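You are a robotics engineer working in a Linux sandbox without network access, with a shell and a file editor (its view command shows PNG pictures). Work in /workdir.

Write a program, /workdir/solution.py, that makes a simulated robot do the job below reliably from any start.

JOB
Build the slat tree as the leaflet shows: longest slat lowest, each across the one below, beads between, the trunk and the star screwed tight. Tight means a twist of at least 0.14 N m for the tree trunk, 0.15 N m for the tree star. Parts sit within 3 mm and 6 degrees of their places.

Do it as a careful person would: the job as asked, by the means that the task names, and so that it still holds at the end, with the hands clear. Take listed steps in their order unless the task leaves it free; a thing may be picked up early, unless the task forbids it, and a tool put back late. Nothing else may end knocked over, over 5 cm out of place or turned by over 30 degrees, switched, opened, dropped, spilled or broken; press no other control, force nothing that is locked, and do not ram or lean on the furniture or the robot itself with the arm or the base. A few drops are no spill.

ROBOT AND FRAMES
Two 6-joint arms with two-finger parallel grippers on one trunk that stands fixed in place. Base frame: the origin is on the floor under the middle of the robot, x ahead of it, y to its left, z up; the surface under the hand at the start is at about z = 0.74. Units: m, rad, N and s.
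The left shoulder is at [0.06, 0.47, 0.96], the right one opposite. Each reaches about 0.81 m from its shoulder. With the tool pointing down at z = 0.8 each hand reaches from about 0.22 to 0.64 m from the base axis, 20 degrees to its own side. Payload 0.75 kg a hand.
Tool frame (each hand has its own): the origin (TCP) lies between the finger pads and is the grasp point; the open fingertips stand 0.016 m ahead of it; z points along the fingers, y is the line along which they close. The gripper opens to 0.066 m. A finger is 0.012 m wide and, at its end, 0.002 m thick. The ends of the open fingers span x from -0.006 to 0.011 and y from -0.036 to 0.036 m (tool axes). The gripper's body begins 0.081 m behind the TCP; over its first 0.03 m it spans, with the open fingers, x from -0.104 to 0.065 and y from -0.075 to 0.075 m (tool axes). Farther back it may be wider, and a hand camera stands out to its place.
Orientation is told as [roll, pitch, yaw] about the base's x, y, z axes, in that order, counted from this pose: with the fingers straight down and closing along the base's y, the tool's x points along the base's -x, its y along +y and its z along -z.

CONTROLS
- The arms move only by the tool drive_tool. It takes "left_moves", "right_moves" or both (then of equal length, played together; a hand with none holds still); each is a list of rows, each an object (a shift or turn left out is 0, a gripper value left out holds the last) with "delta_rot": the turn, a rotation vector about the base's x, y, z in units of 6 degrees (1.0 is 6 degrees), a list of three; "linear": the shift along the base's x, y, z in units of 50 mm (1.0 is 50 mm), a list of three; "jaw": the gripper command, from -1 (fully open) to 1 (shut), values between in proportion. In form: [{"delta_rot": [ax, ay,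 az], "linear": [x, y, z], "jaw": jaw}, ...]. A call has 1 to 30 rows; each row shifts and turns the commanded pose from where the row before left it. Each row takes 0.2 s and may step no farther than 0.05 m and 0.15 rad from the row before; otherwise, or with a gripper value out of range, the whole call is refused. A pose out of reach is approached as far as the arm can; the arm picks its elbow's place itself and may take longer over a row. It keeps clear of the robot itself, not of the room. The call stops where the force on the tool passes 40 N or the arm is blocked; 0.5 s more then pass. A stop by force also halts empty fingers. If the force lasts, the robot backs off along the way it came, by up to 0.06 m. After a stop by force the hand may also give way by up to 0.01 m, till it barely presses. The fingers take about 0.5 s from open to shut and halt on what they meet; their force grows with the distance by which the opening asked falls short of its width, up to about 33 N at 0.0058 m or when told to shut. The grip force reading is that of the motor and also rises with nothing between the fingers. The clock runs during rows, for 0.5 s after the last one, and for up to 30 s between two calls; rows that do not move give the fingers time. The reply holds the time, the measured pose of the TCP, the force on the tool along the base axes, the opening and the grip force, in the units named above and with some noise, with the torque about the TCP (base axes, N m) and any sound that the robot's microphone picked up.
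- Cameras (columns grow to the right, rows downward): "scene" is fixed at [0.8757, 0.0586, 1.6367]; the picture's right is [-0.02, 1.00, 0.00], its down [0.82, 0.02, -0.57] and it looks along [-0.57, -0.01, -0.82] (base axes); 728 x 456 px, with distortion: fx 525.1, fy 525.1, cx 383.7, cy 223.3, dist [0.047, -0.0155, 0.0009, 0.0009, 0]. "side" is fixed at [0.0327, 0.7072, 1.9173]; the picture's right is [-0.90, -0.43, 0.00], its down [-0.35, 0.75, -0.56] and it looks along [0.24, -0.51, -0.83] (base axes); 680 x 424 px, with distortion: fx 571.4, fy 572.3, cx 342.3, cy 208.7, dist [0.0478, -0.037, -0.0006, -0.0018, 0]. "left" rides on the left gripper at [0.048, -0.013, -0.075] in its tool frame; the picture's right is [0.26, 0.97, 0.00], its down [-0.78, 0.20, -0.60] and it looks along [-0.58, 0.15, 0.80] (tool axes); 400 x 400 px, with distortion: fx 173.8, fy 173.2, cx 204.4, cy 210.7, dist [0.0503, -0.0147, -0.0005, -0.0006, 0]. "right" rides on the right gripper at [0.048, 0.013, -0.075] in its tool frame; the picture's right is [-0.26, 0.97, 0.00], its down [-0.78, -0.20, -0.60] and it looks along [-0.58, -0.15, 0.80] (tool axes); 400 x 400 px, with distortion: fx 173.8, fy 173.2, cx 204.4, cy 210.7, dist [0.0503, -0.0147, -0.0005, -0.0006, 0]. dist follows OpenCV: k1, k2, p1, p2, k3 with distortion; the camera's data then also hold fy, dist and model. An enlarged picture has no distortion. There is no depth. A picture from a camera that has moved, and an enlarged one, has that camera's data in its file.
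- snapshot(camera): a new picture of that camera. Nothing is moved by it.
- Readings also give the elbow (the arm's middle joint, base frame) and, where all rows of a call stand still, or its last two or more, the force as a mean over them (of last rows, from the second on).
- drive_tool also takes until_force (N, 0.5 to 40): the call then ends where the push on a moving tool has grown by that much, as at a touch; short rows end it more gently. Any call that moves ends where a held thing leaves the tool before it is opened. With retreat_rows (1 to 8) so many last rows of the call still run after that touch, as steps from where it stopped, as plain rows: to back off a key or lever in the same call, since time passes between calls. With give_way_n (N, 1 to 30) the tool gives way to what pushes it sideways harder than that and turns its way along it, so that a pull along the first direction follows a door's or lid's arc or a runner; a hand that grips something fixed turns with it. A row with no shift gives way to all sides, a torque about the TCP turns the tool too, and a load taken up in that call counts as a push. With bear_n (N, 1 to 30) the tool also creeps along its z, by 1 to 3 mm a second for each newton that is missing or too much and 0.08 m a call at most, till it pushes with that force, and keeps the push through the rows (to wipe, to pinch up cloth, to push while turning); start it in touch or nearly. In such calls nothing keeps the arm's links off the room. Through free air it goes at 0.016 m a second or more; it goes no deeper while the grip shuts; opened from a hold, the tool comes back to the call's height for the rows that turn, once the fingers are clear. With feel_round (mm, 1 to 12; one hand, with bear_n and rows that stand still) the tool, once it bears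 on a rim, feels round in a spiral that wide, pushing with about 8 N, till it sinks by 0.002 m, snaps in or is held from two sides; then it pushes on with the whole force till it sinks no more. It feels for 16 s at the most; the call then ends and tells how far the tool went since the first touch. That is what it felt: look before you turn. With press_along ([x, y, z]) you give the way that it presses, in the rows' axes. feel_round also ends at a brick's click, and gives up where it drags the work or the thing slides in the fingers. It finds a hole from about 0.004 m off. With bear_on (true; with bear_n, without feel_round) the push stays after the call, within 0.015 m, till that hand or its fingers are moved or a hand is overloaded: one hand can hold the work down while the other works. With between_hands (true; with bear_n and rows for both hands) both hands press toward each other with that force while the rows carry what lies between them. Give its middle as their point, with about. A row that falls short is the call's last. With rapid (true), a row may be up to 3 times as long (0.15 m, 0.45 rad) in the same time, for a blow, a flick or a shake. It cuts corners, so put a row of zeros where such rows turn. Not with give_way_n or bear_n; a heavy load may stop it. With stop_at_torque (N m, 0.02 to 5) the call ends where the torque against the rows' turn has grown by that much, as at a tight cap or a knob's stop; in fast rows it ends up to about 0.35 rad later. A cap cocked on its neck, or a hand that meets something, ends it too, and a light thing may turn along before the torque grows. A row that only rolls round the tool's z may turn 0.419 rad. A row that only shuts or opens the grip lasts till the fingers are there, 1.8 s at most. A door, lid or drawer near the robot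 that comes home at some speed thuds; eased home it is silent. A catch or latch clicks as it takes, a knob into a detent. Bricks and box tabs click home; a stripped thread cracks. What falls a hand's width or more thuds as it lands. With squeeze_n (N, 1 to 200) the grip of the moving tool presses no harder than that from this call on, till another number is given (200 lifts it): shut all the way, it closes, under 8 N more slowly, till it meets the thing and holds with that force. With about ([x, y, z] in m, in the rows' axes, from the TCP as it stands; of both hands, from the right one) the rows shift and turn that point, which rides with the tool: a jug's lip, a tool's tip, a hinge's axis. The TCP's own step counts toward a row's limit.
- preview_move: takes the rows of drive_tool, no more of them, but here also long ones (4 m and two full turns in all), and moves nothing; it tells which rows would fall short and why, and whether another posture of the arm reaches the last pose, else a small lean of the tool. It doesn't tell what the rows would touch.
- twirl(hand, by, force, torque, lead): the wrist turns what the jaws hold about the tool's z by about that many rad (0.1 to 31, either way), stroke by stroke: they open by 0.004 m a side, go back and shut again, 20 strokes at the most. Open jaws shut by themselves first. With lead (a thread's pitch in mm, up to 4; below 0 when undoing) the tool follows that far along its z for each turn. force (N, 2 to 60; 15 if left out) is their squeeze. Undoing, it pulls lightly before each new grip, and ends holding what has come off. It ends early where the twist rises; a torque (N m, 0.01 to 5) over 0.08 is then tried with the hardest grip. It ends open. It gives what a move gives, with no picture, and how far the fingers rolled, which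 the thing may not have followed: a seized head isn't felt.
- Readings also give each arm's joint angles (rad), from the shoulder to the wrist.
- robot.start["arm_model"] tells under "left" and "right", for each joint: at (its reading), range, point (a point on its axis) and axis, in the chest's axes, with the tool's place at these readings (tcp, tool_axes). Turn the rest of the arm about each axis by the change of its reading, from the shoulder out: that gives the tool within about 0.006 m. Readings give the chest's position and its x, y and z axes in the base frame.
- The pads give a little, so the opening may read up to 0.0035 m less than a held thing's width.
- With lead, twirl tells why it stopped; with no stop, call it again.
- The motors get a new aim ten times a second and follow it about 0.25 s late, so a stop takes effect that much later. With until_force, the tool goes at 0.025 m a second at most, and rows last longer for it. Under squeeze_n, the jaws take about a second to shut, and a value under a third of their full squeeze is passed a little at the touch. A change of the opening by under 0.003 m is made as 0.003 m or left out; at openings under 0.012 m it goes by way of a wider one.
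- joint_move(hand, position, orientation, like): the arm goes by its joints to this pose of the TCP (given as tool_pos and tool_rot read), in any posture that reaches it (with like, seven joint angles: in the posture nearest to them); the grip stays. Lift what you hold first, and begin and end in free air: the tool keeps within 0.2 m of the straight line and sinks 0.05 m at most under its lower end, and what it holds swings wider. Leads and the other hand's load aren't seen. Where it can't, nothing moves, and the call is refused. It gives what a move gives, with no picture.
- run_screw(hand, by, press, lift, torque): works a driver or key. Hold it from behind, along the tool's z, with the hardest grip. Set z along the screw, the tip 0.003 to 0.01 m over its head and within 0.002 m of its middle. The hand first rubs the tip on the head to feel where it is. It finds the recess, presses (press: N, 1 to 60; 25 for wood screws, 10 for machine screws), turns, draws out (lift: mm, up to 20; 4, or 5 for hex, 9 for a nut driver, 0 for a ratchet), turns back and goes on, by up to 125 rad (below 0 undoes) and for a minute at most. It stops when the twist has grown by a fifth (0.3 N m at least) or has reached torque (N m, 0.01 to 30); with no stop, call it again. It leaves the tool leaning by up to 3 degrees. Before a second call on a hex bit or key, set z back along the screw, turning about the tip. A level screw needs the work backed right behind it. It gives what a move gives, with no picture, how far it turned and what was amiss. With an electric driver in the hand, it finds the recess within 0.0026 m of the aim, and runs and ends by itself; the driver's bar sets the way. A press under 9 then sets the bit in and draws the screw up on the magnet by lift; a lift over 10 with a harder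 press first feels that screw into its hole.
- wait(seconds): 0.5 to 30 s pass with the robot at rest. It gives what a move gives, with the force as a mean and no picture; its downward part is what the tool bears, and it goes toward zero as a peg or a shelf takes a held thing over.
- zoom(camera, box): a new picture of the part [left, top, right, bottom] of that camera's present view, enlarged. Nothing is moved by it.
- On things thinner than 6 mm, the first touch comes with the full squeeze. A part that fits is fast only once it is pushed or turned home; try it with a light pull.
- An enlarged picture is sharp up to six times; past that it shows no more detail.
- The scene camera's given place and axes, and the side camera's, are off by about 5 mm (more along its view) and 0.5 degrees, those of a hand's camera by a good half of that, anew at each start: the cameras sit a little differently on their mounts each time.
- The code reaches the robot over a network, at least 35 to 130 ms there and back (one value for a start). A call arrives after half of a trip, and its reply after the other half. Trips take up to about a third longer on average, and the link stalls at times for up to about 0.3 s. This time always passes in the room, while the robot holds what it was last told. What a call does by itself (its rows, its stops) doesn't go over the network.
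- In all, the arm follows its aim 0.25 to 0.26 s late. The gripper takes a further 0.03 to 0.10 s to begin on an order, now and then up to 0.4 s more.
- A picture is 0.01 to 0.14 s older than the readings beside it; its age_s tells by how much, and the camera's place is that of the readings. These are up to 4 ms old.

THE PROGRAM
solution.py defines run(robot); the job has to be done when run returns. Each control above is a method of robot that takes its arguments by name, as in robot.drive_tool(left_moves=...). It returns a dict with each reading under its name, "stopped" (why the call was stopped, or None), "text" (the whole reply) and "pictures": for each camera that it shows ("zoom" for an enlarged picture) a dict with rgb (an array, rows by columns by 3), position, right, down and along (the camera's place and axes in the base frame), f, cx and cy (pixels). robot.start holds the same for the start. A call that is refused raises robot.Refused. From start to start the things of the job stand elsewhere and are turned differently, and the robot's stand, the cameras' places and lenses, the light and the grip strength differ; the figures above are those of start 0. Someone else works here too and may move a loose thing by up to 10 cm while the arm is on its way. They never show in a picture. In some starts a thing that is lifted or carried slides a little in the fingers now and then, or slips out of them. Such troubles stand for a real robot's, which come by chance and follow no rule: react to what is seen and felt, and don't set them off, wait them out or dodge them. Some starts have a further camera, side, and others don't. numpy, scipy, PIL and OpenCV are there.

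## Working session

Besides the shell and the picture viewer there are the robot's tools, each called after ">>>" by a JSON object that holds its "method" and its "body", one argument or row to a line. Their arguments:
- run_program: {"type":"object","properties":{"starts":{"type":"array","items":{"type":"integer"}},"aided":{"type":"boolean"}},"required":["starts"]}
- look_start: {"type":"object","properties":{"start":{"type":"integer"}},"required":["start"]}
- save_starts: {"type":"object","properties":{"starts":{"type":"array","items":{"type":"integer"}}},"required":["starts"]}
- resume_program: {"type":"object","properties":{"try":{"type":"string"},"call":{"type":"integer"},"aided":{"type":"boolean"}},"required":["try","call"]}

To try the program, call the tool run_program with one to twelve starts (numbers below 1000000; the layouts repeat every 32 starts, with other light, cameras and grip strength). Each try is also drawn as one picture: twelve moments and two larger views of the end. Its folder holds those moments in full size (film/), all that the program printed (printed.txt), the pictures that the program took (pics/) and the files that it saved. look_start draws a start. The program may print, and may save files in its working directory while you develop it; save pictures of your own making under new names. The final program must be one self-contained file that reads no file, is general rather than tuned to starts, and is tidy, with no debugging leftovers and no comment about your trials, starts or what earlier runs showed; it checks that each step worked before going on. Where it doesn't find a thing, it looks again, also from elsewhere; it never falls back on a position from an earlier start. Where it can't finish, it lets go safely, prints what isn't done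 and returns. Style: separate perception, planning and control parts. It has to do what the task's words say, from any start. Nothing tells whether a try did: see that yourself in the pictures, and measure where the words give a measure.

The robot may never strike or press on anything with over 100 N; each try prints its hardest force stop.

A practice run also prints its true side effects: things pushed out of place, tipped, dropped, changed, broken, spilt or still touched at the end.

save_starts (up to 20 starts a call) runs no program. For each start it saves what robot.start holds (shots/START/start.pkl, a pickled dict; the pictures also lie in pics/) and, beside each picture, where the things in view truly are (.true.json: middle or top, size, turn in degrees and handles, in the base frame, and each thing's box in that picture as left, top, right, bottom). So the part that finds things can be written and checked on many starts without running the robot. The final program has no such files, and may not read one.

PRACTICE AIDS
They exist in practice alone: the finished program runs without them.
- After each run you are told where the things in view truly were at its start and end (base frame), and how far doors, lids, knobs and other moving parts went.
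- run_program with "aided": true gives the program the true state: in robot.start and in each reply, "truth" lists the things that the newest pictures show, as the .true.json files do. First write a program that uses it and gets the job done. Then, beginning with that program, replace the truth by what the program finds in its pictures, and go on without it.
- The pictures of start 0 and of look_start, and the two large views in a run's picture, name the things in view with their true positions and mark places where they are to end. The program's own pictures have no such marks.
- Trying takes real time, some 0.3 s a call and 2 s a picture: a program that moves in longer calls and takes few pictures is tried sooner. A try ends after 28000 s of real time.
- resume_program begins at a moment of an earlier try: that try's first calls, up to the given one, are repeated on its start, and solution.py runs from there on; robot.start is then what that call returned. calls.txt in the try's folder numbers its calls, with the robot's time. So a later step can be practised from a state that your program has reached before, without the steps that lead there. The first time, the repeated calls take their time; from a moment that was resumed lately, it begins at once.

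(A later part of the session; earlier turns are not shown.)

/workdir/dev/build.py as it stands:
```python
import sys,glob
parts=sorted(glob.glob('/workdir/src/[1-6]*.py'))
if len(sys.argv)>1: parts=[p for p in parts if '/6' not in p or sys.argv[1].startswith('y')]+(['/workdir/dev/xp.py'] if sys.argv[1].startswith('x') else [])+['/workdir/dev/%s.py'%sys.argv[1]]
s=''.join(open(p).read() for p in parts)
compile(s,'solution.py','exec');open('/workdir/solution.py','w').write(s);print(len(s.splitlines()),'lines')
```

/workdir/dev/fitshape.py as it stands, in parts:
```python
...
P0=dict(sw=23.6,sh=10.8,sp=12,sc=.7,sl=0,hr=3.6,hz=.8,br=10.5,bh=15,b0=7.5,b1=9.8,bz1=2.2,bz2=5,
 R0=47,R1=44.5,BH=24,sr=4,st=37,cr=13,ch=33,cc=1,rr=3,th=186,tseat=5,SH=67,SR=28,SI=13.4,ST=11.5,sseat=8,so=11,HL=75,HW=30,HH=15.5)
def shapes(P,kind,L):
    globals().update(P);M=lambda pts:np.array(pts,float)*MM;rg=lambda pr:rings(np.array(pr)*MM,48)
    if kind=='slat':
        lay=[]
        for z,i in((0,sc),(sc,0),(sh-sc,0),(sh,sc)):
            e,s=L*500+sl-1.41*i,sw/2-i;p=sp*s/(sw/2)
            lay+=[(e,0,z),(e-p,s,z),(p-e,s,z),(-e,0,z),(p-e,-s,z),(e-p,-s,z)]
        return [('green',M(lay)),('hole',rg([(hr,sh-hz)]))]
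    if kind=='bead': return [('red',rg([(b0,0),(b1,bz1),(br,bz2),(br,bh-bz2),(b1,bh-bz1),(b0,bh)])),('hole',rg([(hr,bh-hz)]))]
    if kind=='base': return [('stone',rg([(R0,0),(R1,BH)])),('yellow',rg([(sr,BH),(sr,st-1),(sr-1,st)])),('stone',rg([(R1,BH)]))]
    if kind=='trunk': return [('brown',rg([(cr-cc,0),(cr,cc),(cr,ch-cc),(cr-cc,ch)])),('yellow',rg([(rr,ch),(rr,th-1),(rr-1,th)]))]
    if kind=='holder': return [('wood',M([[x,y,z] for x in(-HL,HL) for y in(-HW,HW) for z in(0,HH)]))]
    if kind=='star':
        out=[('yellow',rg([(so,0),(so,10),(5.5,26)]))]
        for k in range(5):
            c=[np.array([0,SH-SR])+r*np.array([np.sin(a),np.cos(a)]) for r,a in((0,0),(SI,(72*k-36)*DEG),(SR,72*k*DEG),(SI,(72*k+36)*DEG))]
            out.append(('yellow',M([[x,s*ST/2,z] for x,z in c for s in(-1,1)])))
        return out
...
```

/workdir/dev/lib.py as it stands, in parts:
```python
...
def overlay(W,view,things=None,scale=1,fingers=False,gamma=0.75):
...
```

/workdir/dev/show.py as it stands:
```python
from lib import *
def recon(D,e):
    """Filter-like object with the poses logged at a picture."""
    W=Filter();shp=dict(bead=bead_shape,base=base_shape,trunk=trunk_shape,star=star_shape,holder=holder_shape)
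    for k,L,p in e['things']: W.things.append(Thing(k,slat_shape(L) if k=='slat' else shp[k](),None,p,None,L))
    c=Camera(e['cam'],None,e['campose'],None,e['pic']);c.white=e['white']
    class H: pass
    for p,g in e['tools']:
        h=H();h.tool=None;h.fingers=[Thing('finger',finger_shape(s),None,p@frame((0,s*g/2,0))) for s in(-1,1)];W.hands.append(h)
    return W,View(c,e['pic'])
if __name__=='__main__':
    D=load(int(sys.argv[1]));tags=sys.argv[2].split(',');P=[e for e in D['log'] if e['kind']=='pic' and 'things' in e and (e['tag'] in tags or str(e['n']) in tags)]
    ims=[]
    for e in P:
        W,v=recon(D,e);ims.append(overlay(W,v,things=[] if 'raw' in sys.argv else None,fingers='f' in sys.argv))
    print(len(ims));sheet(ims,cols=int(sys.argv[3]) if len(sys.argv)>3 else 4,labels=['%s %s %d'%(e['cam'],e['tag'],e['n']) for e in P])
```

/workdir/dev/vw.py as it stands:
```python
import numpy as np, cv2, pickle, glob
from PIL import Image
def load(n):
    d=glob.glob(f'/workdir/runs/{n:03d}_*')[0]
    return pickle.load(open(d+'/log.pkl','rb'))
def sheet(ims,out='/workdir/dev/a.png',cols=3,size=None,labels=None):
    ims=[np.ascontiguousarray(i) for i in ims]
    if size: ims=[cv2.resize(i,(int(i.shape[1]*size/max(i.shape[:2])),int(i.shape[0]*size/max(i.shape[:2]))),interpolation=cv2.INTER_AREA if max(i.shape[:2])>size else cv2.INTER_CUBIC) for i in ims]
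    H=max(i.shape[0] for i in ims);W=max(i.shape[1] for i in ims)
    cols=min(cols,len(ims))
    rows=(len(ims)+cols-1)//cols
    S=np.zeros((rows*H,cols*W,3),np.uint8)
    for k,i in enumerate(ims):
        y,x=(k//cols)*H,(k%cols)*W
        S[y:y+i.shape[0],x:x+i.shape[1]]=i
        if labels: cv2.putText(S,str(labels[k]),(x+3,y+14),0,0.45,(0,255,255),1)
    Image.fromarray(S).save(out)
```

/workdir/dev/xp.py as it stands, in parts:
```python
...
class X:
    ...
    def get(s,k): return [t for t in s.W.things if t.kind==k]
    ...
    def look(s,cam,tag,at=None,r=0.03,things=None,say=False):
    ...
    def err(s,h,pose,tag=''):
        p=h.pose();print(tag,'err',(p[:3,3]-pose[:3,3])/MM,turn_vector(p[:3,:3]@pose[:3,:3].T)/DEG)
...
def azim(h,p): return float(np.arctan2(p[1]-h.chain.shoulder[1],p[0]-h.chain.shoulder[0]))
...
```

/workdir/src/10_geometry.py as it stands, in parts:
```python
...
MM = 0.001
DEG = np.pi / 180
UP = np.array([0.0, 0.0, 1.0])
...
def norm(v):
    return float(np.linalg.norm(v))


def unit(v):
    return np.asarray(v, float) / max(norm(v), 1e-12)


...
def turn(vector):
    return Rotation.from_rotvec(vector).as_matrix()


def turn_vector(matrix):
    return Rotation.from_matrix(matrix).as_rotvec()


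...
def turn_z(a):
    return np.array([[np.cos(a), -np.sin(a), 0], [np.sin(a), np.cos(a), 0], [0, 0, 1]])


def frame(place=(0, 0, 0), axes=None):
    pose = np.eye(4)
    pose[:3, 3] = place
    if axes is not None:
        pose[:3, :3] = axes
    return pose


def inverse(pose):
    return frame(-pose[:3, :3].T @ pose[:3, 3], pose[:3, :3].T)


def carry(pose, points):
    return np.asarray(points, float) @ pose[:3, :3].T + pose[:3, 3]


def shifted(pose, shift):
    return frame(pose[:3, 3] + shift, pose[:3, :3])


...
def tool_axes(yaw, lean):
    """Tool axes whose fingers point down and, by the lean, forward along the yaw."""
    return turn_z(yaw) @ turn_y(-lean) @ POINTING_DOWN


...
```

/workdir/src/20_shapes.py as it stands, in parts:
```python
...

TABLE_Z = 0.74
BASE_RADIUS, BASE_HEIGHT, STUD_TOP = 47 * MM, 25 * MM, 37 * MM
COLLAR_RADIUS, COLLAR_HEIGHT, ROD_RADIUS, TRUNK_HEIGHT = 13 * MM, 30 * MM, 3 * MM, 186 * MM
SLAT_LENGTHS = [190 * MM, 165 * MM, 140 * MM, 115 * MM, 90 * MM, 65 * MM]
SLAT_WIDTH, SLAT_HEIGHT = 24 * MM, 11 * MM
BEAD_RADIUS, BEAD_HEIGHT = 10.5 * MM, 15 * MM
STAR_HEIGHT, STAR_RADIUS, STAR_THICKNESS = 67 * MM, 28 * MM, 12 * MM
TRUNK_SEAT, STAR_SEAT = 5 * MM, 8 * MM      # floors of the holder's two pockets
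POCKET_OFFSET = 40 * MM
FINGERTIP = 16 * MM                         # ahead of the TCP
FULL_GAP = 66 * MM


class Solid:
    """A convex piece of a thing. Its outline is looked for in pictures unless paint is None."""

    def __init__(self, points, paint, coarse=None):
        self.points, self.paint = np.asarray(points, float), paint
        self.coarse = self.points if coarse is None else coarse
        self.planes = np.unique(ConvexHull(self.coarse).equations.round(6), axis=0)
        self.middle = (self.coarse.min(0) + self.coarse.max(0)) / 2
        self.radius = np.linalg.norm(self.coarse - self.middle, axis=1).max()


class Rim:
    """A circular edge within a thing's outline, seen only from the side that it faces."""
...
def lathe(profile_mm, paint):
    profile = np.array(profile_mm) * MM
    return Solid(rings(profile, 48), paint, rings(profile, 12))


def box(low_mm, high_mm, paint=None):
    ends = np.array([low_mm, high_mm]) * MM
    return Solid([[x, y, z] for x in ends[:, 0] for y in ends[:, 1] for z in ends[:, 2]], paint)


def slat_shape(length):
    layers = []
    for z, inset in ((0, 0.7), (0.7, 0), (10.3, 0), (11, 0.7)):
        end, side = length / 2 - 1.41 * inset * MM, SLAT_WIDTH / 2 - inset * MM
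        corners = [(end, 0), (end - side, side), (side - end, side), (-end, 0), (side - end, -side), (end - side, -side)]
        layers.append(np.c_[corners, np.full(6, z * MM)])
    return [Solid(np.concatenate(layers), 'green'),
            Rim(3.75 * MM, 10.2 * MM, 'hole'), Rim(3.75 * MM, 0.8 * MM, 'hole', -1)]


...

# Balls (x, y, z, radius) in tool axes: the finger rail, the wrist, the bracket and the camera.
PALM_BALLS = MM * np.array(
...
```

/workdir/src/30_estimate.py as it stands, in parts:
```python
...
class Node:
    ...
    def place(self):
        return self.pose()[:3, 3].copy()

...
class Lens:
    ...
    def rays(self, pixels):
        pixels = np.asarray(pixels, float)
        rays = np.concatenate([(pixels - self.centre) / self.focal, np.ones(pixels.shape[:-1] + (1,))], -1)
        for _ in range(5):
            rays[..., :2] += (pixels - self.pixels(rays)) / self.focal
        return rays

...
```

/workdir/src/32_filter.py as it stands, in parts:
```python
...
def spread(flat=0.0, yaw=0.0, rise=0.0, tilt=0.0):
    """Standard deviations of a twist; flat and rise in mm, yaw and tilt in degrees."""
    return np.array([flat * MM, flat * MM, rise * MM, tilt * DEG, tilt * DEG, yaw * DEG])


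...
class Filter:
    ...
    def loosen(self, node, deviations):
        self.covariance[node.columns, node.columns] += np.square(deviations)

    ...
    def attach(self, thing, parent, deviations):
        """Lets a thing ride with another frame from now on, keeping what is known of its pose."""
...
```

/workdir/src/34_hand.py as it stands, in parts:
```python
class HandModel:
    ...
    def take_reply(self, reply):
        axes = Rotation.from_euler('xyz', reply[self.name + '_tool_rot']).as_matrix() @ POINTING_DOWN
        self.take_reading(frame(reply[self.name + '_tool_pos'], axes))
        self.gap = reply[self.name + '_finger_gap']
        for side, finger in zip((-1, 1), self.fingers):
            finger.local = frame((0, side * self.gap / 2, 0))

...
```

>>> {"method": "run_program", "body": {
  "starts": [19],
  "aided": true
}}

```text
start 19: the program ran to its end; ended at 181 s after 85 calls; force stops 0; side effects: none; picture: runs/009_start19/film.png
truly, at the start (base frame, m): cast stone base middle [0.357, -0.018, 0.758], turned -49.0 degrees; tree slat middle [0.366, 0.179, 0.745], turned -94.0 degrees; barrel bead middle [0.221, -0.077, 0.747], turned -161.0 degrees; tree slat middle [0.549, 0.13, 0.745], turned -88.0 degrees; barrel bead middle [0.288, -0.121, 0.747], turned 62.0 degrees; tree slat middle [0.255, 0.235, 0.745], turned -97.0 degrees; barrel bead middle [0.322, -0.233, 0.747], turned 144.0 degrees; tree slat middle [0.48, 0.17, 0.745], turned -93.0 degrees; barrel bead middle [0.433, -0.152, 0.747], turned -178.0 degrees; tree slat middle [0.314, 0.193, 0.745], turned -97.0 degrees; barrel bead middle [0.392, -0.242, 0.747], turned -155.0 degrees; tree slat middle [0.43, 0.188, 0.745], turned -89.0 degrees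; tree trunk middle [0.54, -0.215, 0.838], turned 161.0 degrees; tree star middle [0.514, -0.291, 0.781], turned -109.0 degrees; trunk holder middle [0.527, -0.253, 0.748], turned -109.0 degrees; ring quarter middle [0.276, -0.435, 0.749], turned -92.0 degrees
truly, at the end (base frame, m): cast stone base middle [0.358, -0.018, 0.758], turned -49.0 degrees; tree slat middle [0.378, 0.172, 0.745], turned -94.0 degrees; barrel bead middle [0.221, -0.077, 0.747], turned -161.0 degrees; tree slat middle [0.549, 0.13, 0.745], turned -88.0 degrees; barrel bead middle [0.288, -0.121, 0.747], turned 62.0 degrees; tree slat middle [0.255, 0.235, 0.745], turned -97.0 degrees; barrel bead middle [0.322, -0.233, 0.747], turned 144.0 degrees; tree slat middle [0.48, 0.17, 0.745], turned -93.0 degrees; barrel bead middle [0.433, -0.152, 0.747], turned -178.0 degrees; tree slat middle [0.314, 0.193, 0.745], turned -97.0 degrees; barrel bead middle [0.392, -0.242, 0.747], turned -155.0 degrees; tree slat middle [0.43, 0.188, 0.745], turned -89.0 degrees; tree trunk middle [0.54, -0.215, 0.838], turned 161.0 degrees; tree star middle [0.514, -0.291, 0.781], turned -109.0 degrees; ring quarter middle [0.486, -0.436, 0.749], turned -87.0 degrees; trunk holder middle [0.527, -0.253, 0.748], turned -109.0 degrees
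```

```bash
cd /workdir/dev; time python fitshape.py 9,7 999,41
```

```text
round 0 median 0.39250538709080224 183
round 1 median 0.35878817540675634 182
round 2 median 0.35201003499793915 183
sw=23.55(0.04) sh=10.33(0.07) sp=10.81(0.12) sc=0.56(0.06) sl=-0.27(0.04) hr=3.52(0.01) hz=0.57(0.04) br=10.26(0.03) bh=14.16(0.09) b0=8.59(0.05) b1=10.01(0.05) bz1=2.17(0.14) bz2=4.16(0.36) R0=46.70(0.05) R1=44.70(0.04) BH=23.91(0.05) sr=3.87(0.01) st=36.64(0.06) cr=12.89(0.02) ch=34.11(0.39) cc=0.93(0.14) rr=2.80(0.02) th=185.80(0.53) tseat=5.00(1.50) SH=67.03(0.11) SR=28.06(0.04) SI=13.40(1.50) ST=11.27(0.04) sseat=8.00(1.50) so=12.09(0.05) HL=74.85(0.08) HW=30.07(0.11) HH=15.14(0.16)
[('trunk', np.float64(4.53)), ('star', np.float64(7.84)), ('trunk', np.float64(5.62)), ('star', np.float64(8.0))]
real	0m17.072s
user	0m16.366s
sys	0m0.921s
```

View /workdir/dev/a.png

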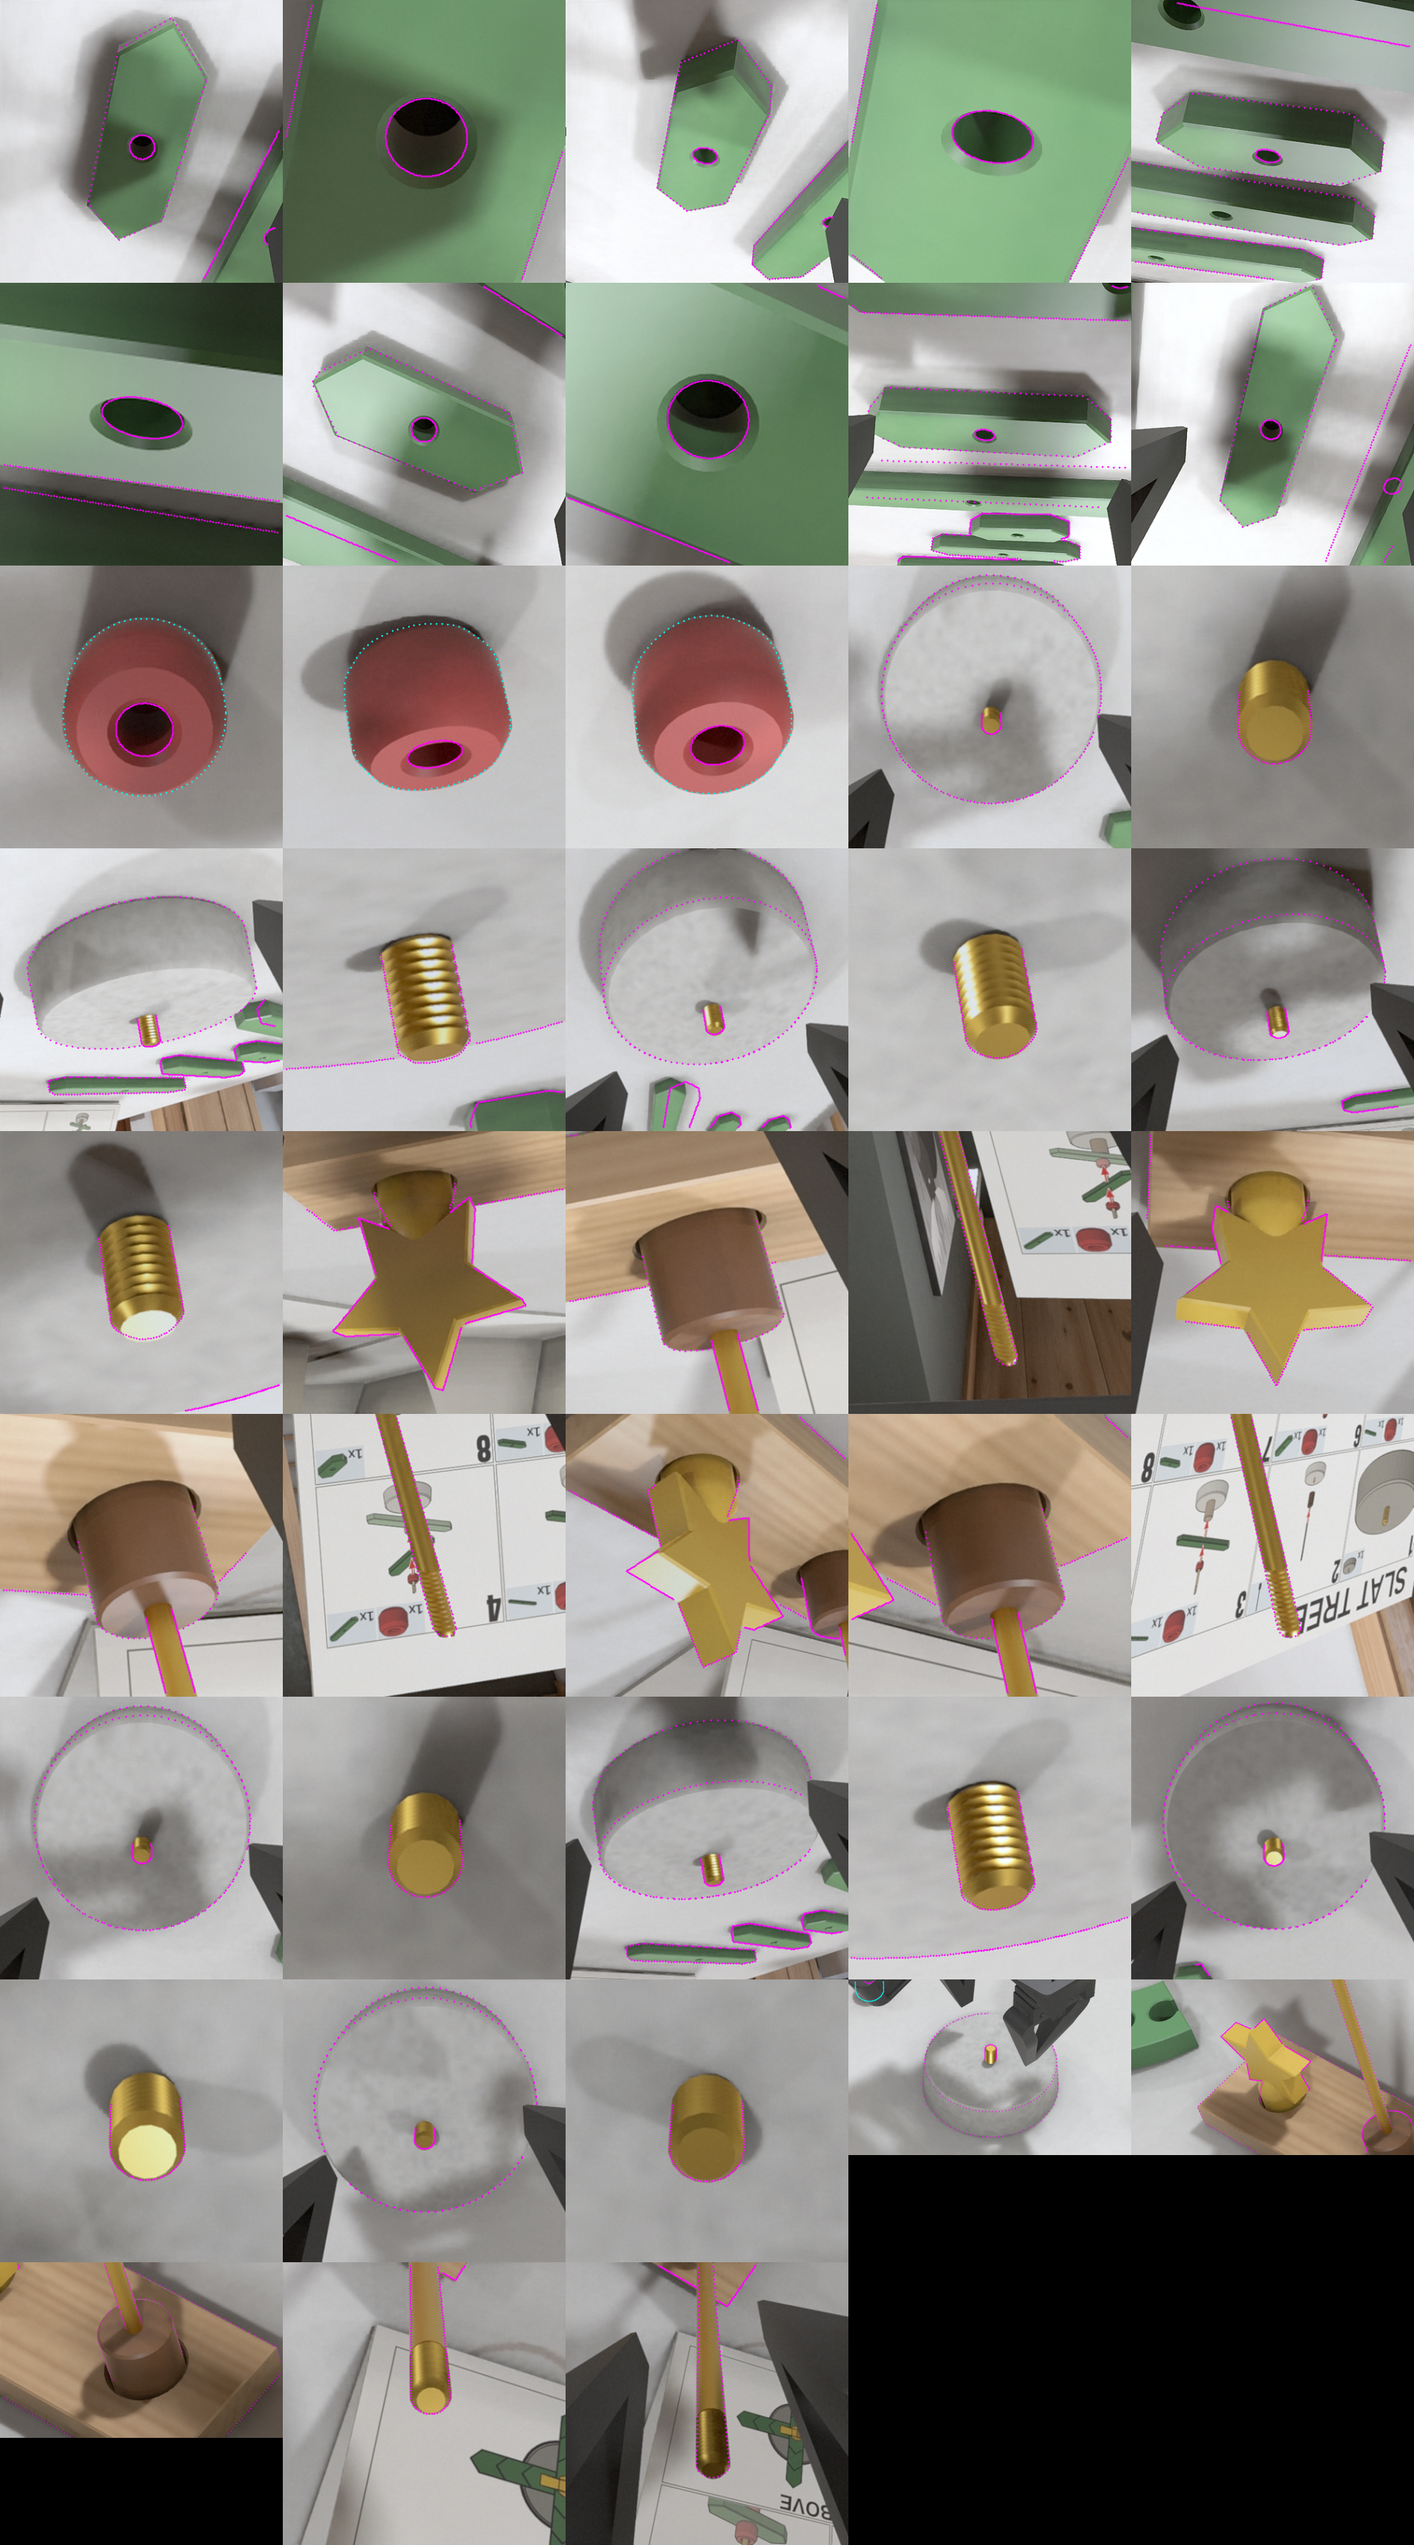

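```bash
cd /workdir/dev; sed -i "s/R0=47,R1=44.5,BH=24/R0=47,R1=45.5,R2=43,B1=21,BH=24/; s/('stone',rg(\[(R0,0),(R1,BH)\]))/('stone',rg([(R0,0),(R1,B1),(R2,BH)]))/; s/('stone',rg(\[(R1,BH)\]))/('stone',rg([(R2,BH)]))/" fitshape.py; python fitshape.py 9,7 999,41 | tr ' ' '\n' | grep -E '^(R.|B.|st|sr|sh|bh)=' | tr '\n' ' '; python - <<'E'
from vw import *
D=load(9)
P=[e for e in D['log'] if e['kind']=='pic' and e['tag']=='near']
sheet([P[0]['pic']['rgb'],P[-3]['pic']['rgb']],size=800)
E
```

```text
sh=10.40(0.08) bh=14.17(0.10) R0=47.06(0.04) R1=45.04(0.05) R2=43.14(0.03) B1=22.10(0.10) BH=24.47(0.05) sr=3.84(0.01) st=36.23(0.06) 
```

```bash
cd /workdir/dev; cat > fing.py <<'E'
from show import *
# silhouettes of the fingers in hand pictures, with a grid of tool-frame points
D=load(7);ims=[]
for n in (36,40,44):
    e=[e for e in D['log'] if e['n']==n][0];W,v=recon(D,e);im=overlay(W,v,things=[],scale=2,fingers=True,gamma=.5);ims.append(im)
sheet(ims,'b.png')
E
python fing.py
```

```text
(no output)
```

View /workdir/dev/b.png

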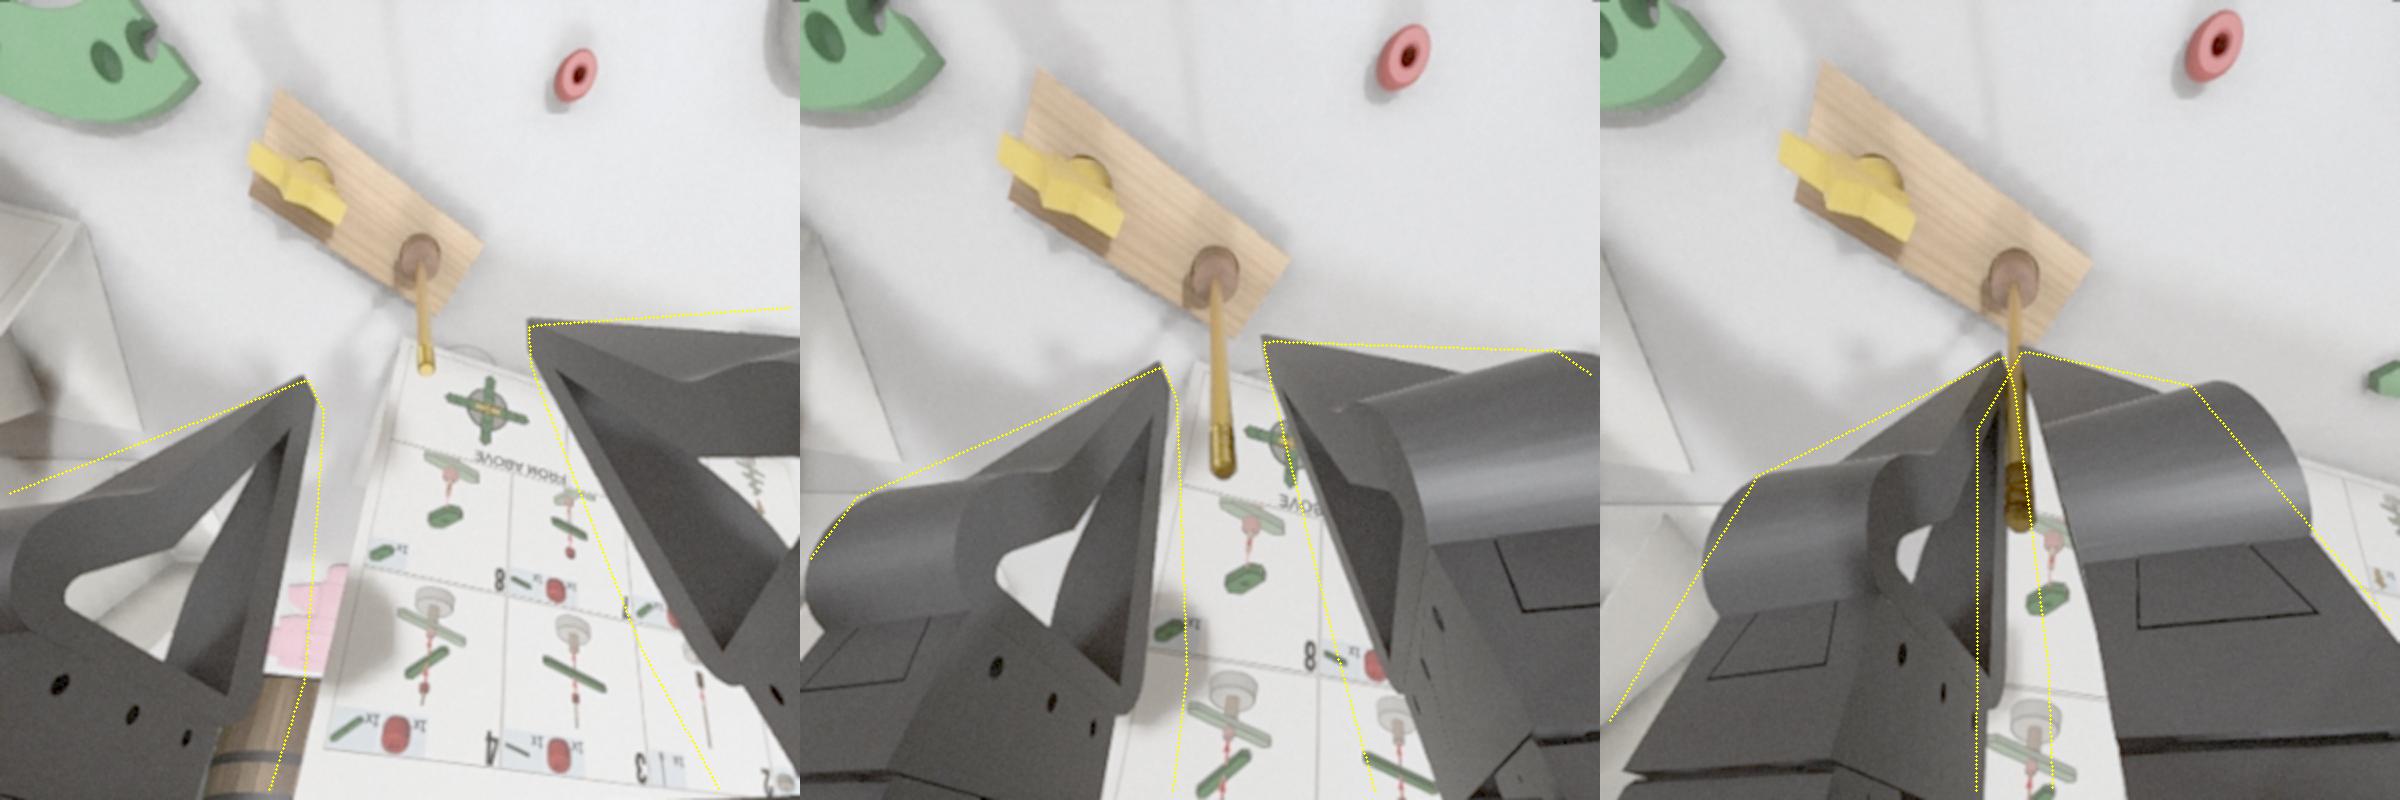

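```bash
cd /workdir/dev; cat > fing2.py <<'E'
from show import *
D=load(7);E=[[e for e in D['log'] if e['n']==n][0] for n in(36,40,44)]
M=inverse(E[2]['tools'][1][0])@E[2]['campose'];print(M[:3,3]/MM)
def tri(side,pix):
    A=np.zeros((3,3));b=np.zeros(3);rs=[]
    for e,p in zip(E,pix):
        if p is None: continue
        W,v=recon(D,e);r=unit(M[:3,:3]@v.lens.rays((np.array(p)+.5)/2-.5));o=M[:3,3]-[0,side*e['tools'][1][1]/2,0];Q=np.eye(3)-np.outer(r,r);A+=Q;b+=Q@o;rs.append((Q,o))
    x=np.linalg.solve(A,b);return (x*[1,side,1]/MM).round(1),round(max(norm(Q@(x-o)) for Q,o in rs)/MM,1)
print('tip R',tri(1,[(528,319),(462,336),(424,347)]))
print('tip L',tri(-1,[(303,376),(360,362),(403,353)]))
print('inner rear L',tri(-1,[(248,700),(340,700),(403,690)]))
print('hole rear L',tri(-1,[(228,695),(320,685),(388,678)]))
print('bulge near L',tri(-1,[(12,570),(155,560),(270,540)]))
print('bulge far L',tri(-1,[None,(8,575),(105,560)]))
print('screw1 L',tri(-1,[(60,684),(196,667),(302,654)]))
print('screw3 L',tri(-1,[(187,737),(293,728),(375,720)]))
print('waist L',tri(-1,[(158,487),(262,462),(333,450)]))
print('far top L',tri(-1,[None,(55,500),(158,477)]))
print('inner rear R',tri(1,[(722,682),(603,693),None]))
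E
python fing2.py
```

```text
[ 49.63  10.97 -77.09]
tip R (array([ 6.1,  0.8, 20.3]), 0.6)
tip L (array([ 8.6, -0.1, 13.8]), 0.2)
inner rear L (array([-23.2,   6.9, -55. ]), 0.8)
hole rear L (array([-18.8,   8.7, -54.5]), 0.0)
bulge near L (array([ 24.8,   7.4, -56.1]), 1.1)
bulge far L (array([ 24.4,  27.1, -55.2]), 0.1)
screw1 L (array([ 11.6,   8.6, -61.6]), 0.1)
screw3 L (array([-11.9,   8.2, -61.7]), 0.1)
waist L (array([ 18.3,   7.1, -36.6]), 0.5)
far top L (array([ 30.5,  18.9, -51. ]), 0.1)
inner rear R (array([-28.6,   8.8, -55.9]), 0.2)
```

```bash
cd /workdir; python - <<'E'
p='src/20_shapes.py';s=open(p).read()
a=s.index('TABLE_Z = 0.74');b=s.index('class Solid')
s=s[:a]+'''TABLE_Z = 0.74
BASE_RADIUS, BASE_HEIGHT, STUD_TOP = 47 * MM, 24.3 * MM, 36.4 * MM
COLLAR_RADIUS, COLLAR_HEIGHT, ROD_RADIUS, TRUNK_HEIGHT = 13 * MM, 34 * MM, 3 * MM, 186 * MM
SLAT_LENGTHS = [190 * MM, 165 * MM, 140 * MM, 115 * MM, 90 * MM, 65 * MM]
SLAT_WIDTH, SLAT_HEIGHT, HOLE_RADIUS = 23.6 * MM, 10.5 * MM, 3.5 * MM
BEAD_RADIUS, BEAD_HEIGHT = 10.3 * MM, 14.4 * MM
STAR_HEIGHT, STAR_RADIUS, STAR_THICKNESS = 67 * MM, 28 * MM, 11.3 * MM
TRUNK_SEAT, STAR_SEAT = 5 * MM, 8 * MM      # floors of the holder's two pockets
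POCKET_OFFSET = 40 * MM
FINGERTIP = 16 * MM                         # ahead of the TCP
FULL_GAP = 66 * MM


'''+s[b:]
a=s.index('def slat_shape');b=s.index('# Balls (x')
s=s[:a]+'''def hole_rims(height):
    return [Rim(HOLE_RADIUS, height - 0.7 * MM, 'hole'), Rim(HOLE_RADIUS, 0.7 * MM, 'hole', -1)]


def slat_shape(length):
    layers = []
    for z, inset in ((0, 0.6 * MM), (0.6 * MM, 0), (SLAT_HEIGHT - 0.6 * MM, 0), (SLAT_HEIGHT, 0.6 * MM)):
        end, side = length / 2 - 0.3 * MM - 1.41 * inset, SLAT_WIDTH / 2 - inset
        neck = end - 0.92 * side
        layers.append([(x, y, z) for x, y in ((end, 0), (neck, side), (-neck, side), (-end, 0), (-neck, -side), (neck, -side))])
    return [Solid(np.concatenate(layers), 'green')] + hole_rims(SLAT_HEIGHT)


def bead_shape():
    return [lathe([(8.6, 0), (10, 2.2), (10.3, 4.2), (10.3, 10.2), (10, 12.2), (8.6, 14.4)], 'red')] + hole_rims(BEAD_HEIGHT)


def base_shape():
    return [lathe([(47, 0), (45, 22), (43.1, 24.3)], 'stone'), Rim(43.1 * MM, BASE_HEIGHT, 'stone'),
            lathe([(3.85, 24.3), (3.85, 35.4), (2.85, 36.4)], 'yellow')]


def trunk_shape():
    return [lathe([(12, 0), (12.9, 1), (12.9, 33), (12, 34)], 'brown'),
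            lathe([(2.8, 34), (2.8, 185), (1.9, 186)], 'yellow')]


def star_shape():
    middle = np.array([0, STAR_HEIGHT - STAR_RADIUS])
    pieces = [lathe([(11, 0), (11, 11), (8.5, 18), (5, 25)], 'yellow')]
    for k in range(5):
        corners = [middle + r * np.array([np.sin(a), np.cos(a)]) for r, a in
                   ((0, 0), (0.48 * STAR_RADIUS, (72 * k - 36) * DEG), (STAR_RADIUS, 72 * k * DEG),
                    (0.48 * STAR_RADIUS, (72 * k + 36) * DEG))]
        pieces.append(Solid([[x, s * STAR_THICKNESS / 2, z] for x, z in corners for s in (-1, 1)], 'yellow'))
    return pieces


def holder_shape():
    return [box((-74.9, -30, 0), (74.9, 30, 15.3), 'wood')]


def finger_shape(side):
    """A finger in tool axes, with its pad on the plane y = 0, from sections (half width, y, y, z)."""
    sections = [(7, 0, 2, 16), (12, 0, 9, -10), (19, 5, 17, -38), (29, 7, 27, -52), (27, 7, 27, -81)]
    corners = MM * np.array([[(s * x, side * y, z) for s in (-1, 1) for y in (inner, outer)] for x, inner, outer, z in sections])
    return [Solid(corners[:3].reshape(-1, 3), None), Solid(corners[2:].reshape(-1, 3), None)]


'''+s[b:]
open(p,'w').write(s)
E
cat > src/50_control.py <<'E'

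# ======================================================================================
# Control
# ======================================================================================


def line(start, end, step):
    """Poses on the straight way between two, without the first, at most a step apart."""
    shift, rotation = end[:3, 3] - start[:3, 3], turn_vector(end[:3, :3] @ start[:3, :3].T)
    count = int(max(1, np.ceil(norm(shift) / step), np.ceil(norm(rotation) / (4 * step))))
    return [frame(start[:3, 3] + k / count * shift, turn(k / count * rotation) @ start[:3, :3]) for k in range(1, count + 1)]


def row(start, end):
    return {'linear': ((end[:3, 3] - start[:3, 3]) / (50 * MM)).tolist(),
            'delta_rot': (turn_vector(end[:3, :3] @ start[:3, :3].T) / (6 * DEG)).tolist()}


STILL = {'linear': [0.0, 0.0, 0.0]}


class Hand(HandModel):
    """Moves one arm. A joint that turns back is first led across the dead band of its friction."""

    SAG = np.array([0, -15, -10, 0, 4, 0]) / 1000
    DRAG = np.array([2.3, 9, 8, 3.5, 5, 2]) / 1000

    def __init__(self, robot, world, name):
        super().__init__(world, name, robot.start)
        self.robot, self.sense = robot, np.zeros(6)

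    def pose(self):
        return self.tool.pose()

    def joints_for(self, pose):
        return self.arm.joints_for(pose @ inverse(self.tool.local))

    def call(self, control, **arguments):
        reply = getattr(self.robot, control)(**arguments)
        for hand in self.world.hands:
            hand.take_reply(reply)
        return reply

    def drive(self, rows, **options):
        for first in range(0, len(rows), 30):
            reply = self.call('drive_tool', **{self.name + '_moves': rows[first:first + 30]}, **options)
            if reply['stopped']:
                self.sense = np.zeros(6)
                break
        return reply

    def follow(self, path, rest=1, **options):
        """Takes the joints through a list of readings."""
        rows, last = [], self.arm.read
        command = self.chain.pose(last + self.SAG + self.DRAG * self.sense)
        for q in path:
            self.sense, last = np.clip(self.sense + (q - last) / 0.0005, -1, 1), q
            for pose in line(command, self.chain.pose(q + self.SAG + self.DRAG * self.sense), 0.036):
                rows.append(row(command, pose))
                command = pose
        return self.drive(rows + [STILL] * rest, **options)

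    def slide(self, pose, step=10 * MM, **options):
        return self.follow([self.joints_for(p) for p in line(self.pose(), pose, step)], **options)

    def swing(self, q, **options):
        start = self.arm.read
        count = int(np.ceil(np.abs(q - start).max() / 0.08)) + 2
        ease = (1 - np.cos(np.arange(1, count + 1) / count * np.pi)) / 2
        return self.follow([start + share * (q - start) for share in ease], **options)

    def nudge(self, pose, point, step=2 * MM, **options):
        """A short move that is exact for one point. Heavy joints stay put rather than turn back a little."""
        start = self.arm.read
        ideal = self.joints_for(pose) - start
        twists = self.chain.twists(start)
        effect = np.vstack([twists[:3] + np.cross(twists[3:].T, point).T, twists[3:]])
        effect /= np.array([0.2 * MM, 0.2 * MM, 0.6 * MM, DEG, DEG, DEG])[:, None]
        free = (ideal * self.sense >= 0) | (np.abs(ideal) > self.DRAG) | (np.arange(6) > 2)
        change = np.zeros(6)
        change[free] = np.linalg.lstsq(effect[:, free], effect @ ideal, rcond=None)[0]
        count = int(np.ceil(norm(pose[:3, 3] - self.tool.place()) / step + 1e-6))
        return self.follow([start + change * k / count for k in range(1, count + 1)], **options)

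    def grip(self, gap, **options):
        return self.drive([{'jaw': float(np.clip(1 - 2 * gap / FULL_GAP, -1, 1))}], **options)
E
cat >> dev/xp.py <<'E'
def tru(x,names,cam='side'):
    r=x.robot.snapshot(camera=cam)
    print('TRUTH',[(t['name'][-5:],t['centre'],t['yaw'],t['tilt']) for t in r['truth'] if any(n in t['name'] for n in names)])
def extra(r,h): return {k:v for k,v in r.items() if k not in('text','truth','pictures') and not k.startswith(('left','right','chest'))},r[h+'_ft_torque'],r[h+'_contact_force'],r[h+'_tool_pos']
def at(h,p,yaw,lean=0): h.swing(h.joints_for(frame(p,tool_axes(yaw,lean*DEG))),rest=2)
def descend(x,h,goal,key,heights,tag='',**k):
    for z in heights:
        g=shifted(goal(),[0,0,z*MM]);r=h.nudge(g,carry(g,key),rest=2,**k)
        p=h.pose();print(tag,z,'err',(carry(p,key)-carry(g,key))/MM,turn_vector(p[:3,:3]@g[:3,:3].T)/DEG,'F',r.get(h.name+'_mean force'),r['stopped'] or '')
def upright(thing,place):
    return frame(place,turn(np.cross(thing.pose()[:3,2],UP))@thing.pose()[:3,:3])
def survey(x):
    for p,yaw in [((0.33,0.15,0.98),-60),((0.3,0.15,0.88),-120),((0.36,0.3,0.93),0),((0.3,0.33,1.0),-30)]:
        at(x.L,p,yaw*DEG,0);x.look('left','grid')
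    for p,yaw in [((0.33,-0.15,0.98),60),((0.36,-0.3,0.93),0),((0.3,-0.1,0.88),120),((0.33,-0.25,1.0),-60)]:
        at(x.R,p,yaw*DEG,0);x.look('right','grid')
def hold_base(x):
    L=x.L;base=x.get('base')[0];b=base.place();a=azim(L,b);A=tool_axes(a,42*DEG)
    goal=lambda: frame(base.place()+[0,0,BASE_HEIGHT]-0.012*np.array([np.cos(a),np.sin(a),0])-A@[-0.006,0,FINGERTIP],A)
    L.swing(L.joints_for(shifted(goal(),[0,0,0.04])),rest=2);x.look('left','near');x.look('left','stud',base.place()+[0,0,.03],.015)
    L.slide(shifted(goal(),[0,0,0.015]));descend(x,L,goal,np.zeros(3),[7,2],'hold')
    r=L.drive([STILL]*8,bear_n=15,press_along=[0,0,-1],bear_on=True);print('bear',extra(r,'left'));x.err(L,goal(),'held')
    x.W.loosen(base,spread(1));x.W.loosen(L.tool,spread(1,.3,1,.3));x.look('left','near',say=True);x.look('left','stud',base.place()+[0,0,.03],.015,say=True)
E
cat > dev/x4.py <<'E'

def main(x):
    L,R,W=x.L,x.R,x.W
    base,trunk,star=x.get('base')[0],x.get('trunk')[0],x.get('star')[0]
    survey(x);hold_base(x)
    t=trunk.place();a=azim(R,t);top=t+[0,0,TRUNK_HEIGHT]
    at(R,top+[0,0,0.035],a)
    x.look('right','near',say=True);x.look('right','tip',top,0.02,say=True)
    R.grip(0.03)
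    goal=lambda:frame(trunk.place()+[0,0,TRUNK_HEIGHT-0.03],tool_axes(a,0))
    R.slide(shifted(goal(),[0,0,0.015]));x.look('right','near',say=True);x.look('right','tip',top-[0,0,0.02],0.03,say=True)
    descend(x,R,goal,np.zeros(3),[7,0],'pick')
    r=R.grip(0);print('gap',R.gap,r['right_finger_force'])
    W.attach(trunk,R.tool,spread(1,10,1,1))
    R.slide(shifted(R.pose(),[0,0,0.06]),rest=2);W.loosen(trunk,spread(1,10,1,2))
    x.look('right','held',say=True);x.look('right','heldz',trunk.place()+[0,0,0.02],0.04,say=True);print('trunk in hand',trunk.local[:3,3]/MM,trunk.local[:3,2]/DEG)
    A=upright(trunk,[0,0,0])[:3,:3];A=turn_z(azim(R,base.place())-a)@A
    goal=lambda:frame(base.place()+[0,0,STUD_TOP],turn(np.cross(trunk.pose()[:3,2],UP))@trunk.pose()[:3,:3])@inverse(trunk.local)
    R.swing(R.joints_for(frame(base.place()+[0,0,STUD_TOP+0.03],A)@inverse(trunk.local)),rest=2)
    for z in (15,8):
        descend(x,R,goal,trunk.local[:3,3],[z],'trunk')
        x.look('right','heldz',trunk.place(),0.05,say=True);x.look('left','lz',base.place()+[0,0,.045],0.03,say=True)
        print('trunk in hand',trunk.local[:3,3]/MM,trunk.local[:3,2]/DEG)
    descend(x,R,goal,trunk.local[:3,3],[4,1,-2,-5,-8],'trunk')
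    x.look('left','lz',base.place()+[0,0,.035],0.03,say=True);tru(x,['base','tree trunk'])
    print('calls',x.robot.n)
    for k in range(5):
        r=R.call('twirl',hand='right',by=31,force=30,torque=0.25,lead=1.25);print(extra(r,'right'),r['text'].split('\n')[-1])
        x.look('left','lz',base.place()+[0,0,.035],0.03,things=[]);tru(x,['base','tree trunk'])
        if r['stopped']: break
E
python dev/build.py x4
```

```text
1003 lines
```

>>> {"method": "run_program", "body": {
  "starts": [19],
  "aided": true
}}

```text
start 19: the program ran to its end; ended at 112 s after 56 calls; force stops 0; side effects: wj tree base is still touched; wj trunk is still touched; picture: runs/010_start19/film.png
truly, at the start (base frame, m): cast stone base middle [0.357, -0.018, 0.758], turned -49.0 degrees; tree slat middle [0.366, 0.179, 0.745], turned -94.0 degrees; barrel bead middle [0.221, -0.077, 0.747], turned -161.0 degrees; tree slat middle [0.549, 0.13, 0.745], turned -88.0 degrees; barrel bead middle [0.288, -0.121, 0.747], turned 62.0 degrees; tree slat middle [0.255, 0.235, 0.745], turned -97.0 degrees; barrel bead middle [0.322, -0.233, 0.747], turned 144.0 degrees; tree slat middle [0.48, 0.17, 0.745], turned -93.0 degrees; barrel bead middle [0.433, -0.152, 0.747], turned -178.0 degrees; tree slat middle [0.314, 0.193, 0.745], turned -97.0 degrees; barrel bead middle [0.392, -0.242, 0.747], turned -155.0 degrees; tree slat middle [0.43, 0.188, 0.745], turned -89.0 degrees; tree trunk middle [0.54, -0.215, 0.838], turned 161.0 degrees; tree star middle [0.514, -0.291, 0.781], turned -109.0 degrees; trunk holder middle [0.527, -0.253, 0.748], turned -109.0 degrees; ring quarter middle [0.276, -0.435, 0.749], turned -92.0 degrees
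truly, at the end (base frame, m): cast stone base middle [0.362, -0.018, 0.759], turned -50.0 degrees; tree slat middle [0.366, 0.179, 0.745], turned -94.0 degrees; barrel bead middle [0.221, -0.077, 0.747], turned -161.0 degrees; tree slat middle [0.549, 0.13, 0.745], turned -88.0 degrees; barrel bead middle [0.288, -0.121, 0.747], turned 62.0 degrees; tree slat middle [0.255, 0.235, 0.745], turned -97.0 degrees; barrel bead middle [0.322, -0.233, 0.747], turned 144.0 degrees; tree slat middle [0.48, 0.17, 0.745], turned -93.0 degrees; barrel bead middle [0.433, -0.152, 0.747], turned -178.0 degrees; tree slat middle [0.314, 0.193, 0.745], turned -97.0 degrees; barrel bead middle [0.392, -0.242, 0.747], turned -155.0 degrees; tree slat middle [0.43, 0.188, 0.745], turned -89.0 degrees; tree trunk middle [0.362, -0.016, 0.864], turned 50.0 degrees; tree star middle [0.514, -0.291, 0.781], turned -108.0 degrees; trunk holder middle [0.526, -0.253, 0.748], turned -108.0 degrees; leaflet middle [0.721, -0.015, 0.873], turned -96.0 degrees
hold 7 err [ 0.74 -2.91  3.76] [-0.35 -0.27  0.42] F [-2.69, 4.47, 5.85] 
hold 2 err [ 0.68 -3.06  8.75] [-0.16 -0.09  0.97] F None 
bear ({'stopped': None, 'clock': 56.3}, [-0.05, 0.7, -0.2], [-5.7, 9.6, 16.5], [0.3522, 0.003, 0.7887])
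held err [ 2.21 -4.62 10.34] [-0.73 -0.39  1.37]
le near jump 0.5mm 0.25deg ba8 sl9 be9 be9 tr9 st7 ho9
le stud jump 1.1mm 0.16deg ba9 be9 ho7
ri near jump 3.1mm 0.35deg ba8 sl3 be9 tr8 st6 ho9
ri tip jump 0.4mm 0.11deg tr3 ho9
ri near jump 0.4mm 0.05deg be9 tr9 st6 ho9
ri tip jump 0.3mm 0.07deg tr9 ho9
pick 7 err [ 0.31 -1.47 -0.03] [-0.13 -0.14 -0.37] F [14.89, 8.07, -0.29] 
pick 0 err [0.05 1.05 5.4 ] [ 0.73 -0.28  0.15] F [6.36, 3.47, -0.38] 
gap 0.0047 28.8
ri held jump 0.3mm 0.07deg ba9 sl9 be9 tr8 st6 ho9
ri heldz jump 0.2mm 0.03deg tr5 ho9
trunk in hand [  2.59  -0.45 160.79] [ -0.67   0.09 -57.29]
trunk 15 err [-0.48  2.04 -1.18] [ 0.38 -0.17 -0.06] F [9.45, 15.28, 0.94] 
ri heldz jump 0.5mm 0.03deg ba9 tr4
le lz jump 0.8mm 0.15deg ba9 be9 tr8 st8 ho9
trunk in hand [  2.7   -0.43 159.73] [ -0.38   0.16 -57.29]
trunk 8 err [2.73 0.56 9.59] [ 0.21 -0.44  0.19] F [-6.86, -10.14, -2.39] 
ri heldz jump 0.3mm 0.03deg ba9 tr4
le lz jump 0.2mm 0.03deg ba9 be9 tr8 st8 ho9
trunk in hand [  2.63  -0.47 159.81] [ -0.41   0.15 -57.29]
trunk 4 err [ 1.35  0.71 -1.16] [ 0.46  0.2  -0.18] F [0.4, -0.25, 2.74] 
trunk 1 err [ 3.35 -4.2  -0.31] [-0.55 -0.37 -0.02] F [-2.63, -5.79, 0.75] 
trunk -2 err [ 2.96 -1.95  2.41] [-0.11  0.09 -0.44] F [-1.27, -6.49, 4.77] 
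trunk -5 err [5.79 0.19 4.36] [ 0.38 -0.31 -0.36] F [5.93, 2.65, 13.73] 
trunk -8 err [6.73 2.28 7.13] [ 1.12 -0.71 -0.94] F [1.2, -5.92, 13.23] 
le lz jump 0.1mm 0.03deg ba9 be6 tr1 st5 ho8
TRUTH [(' base', [0.358, -0.019, 0.758], -48.0, 0), ('trunk', [0.362, -0.019, 0.87], -171.0, 1)]
calls 53
({'stopped': 'the grip shut on nothing', 'clock': 111.9, 'fingers rolled': 1.78, 'strokes': 2}, [0.26, -0.14, 0.09], [-3.5, -3.8, 1.1], [0.3576, -0.0288, 0.9248]) stopped: the grip shut on nothing
TRUTH [(' base', [0.362, -0.018, 0.759], -50.0, 1), ('trunk', [0.362, -0.016, 0.864], 50.0, 1)]
```

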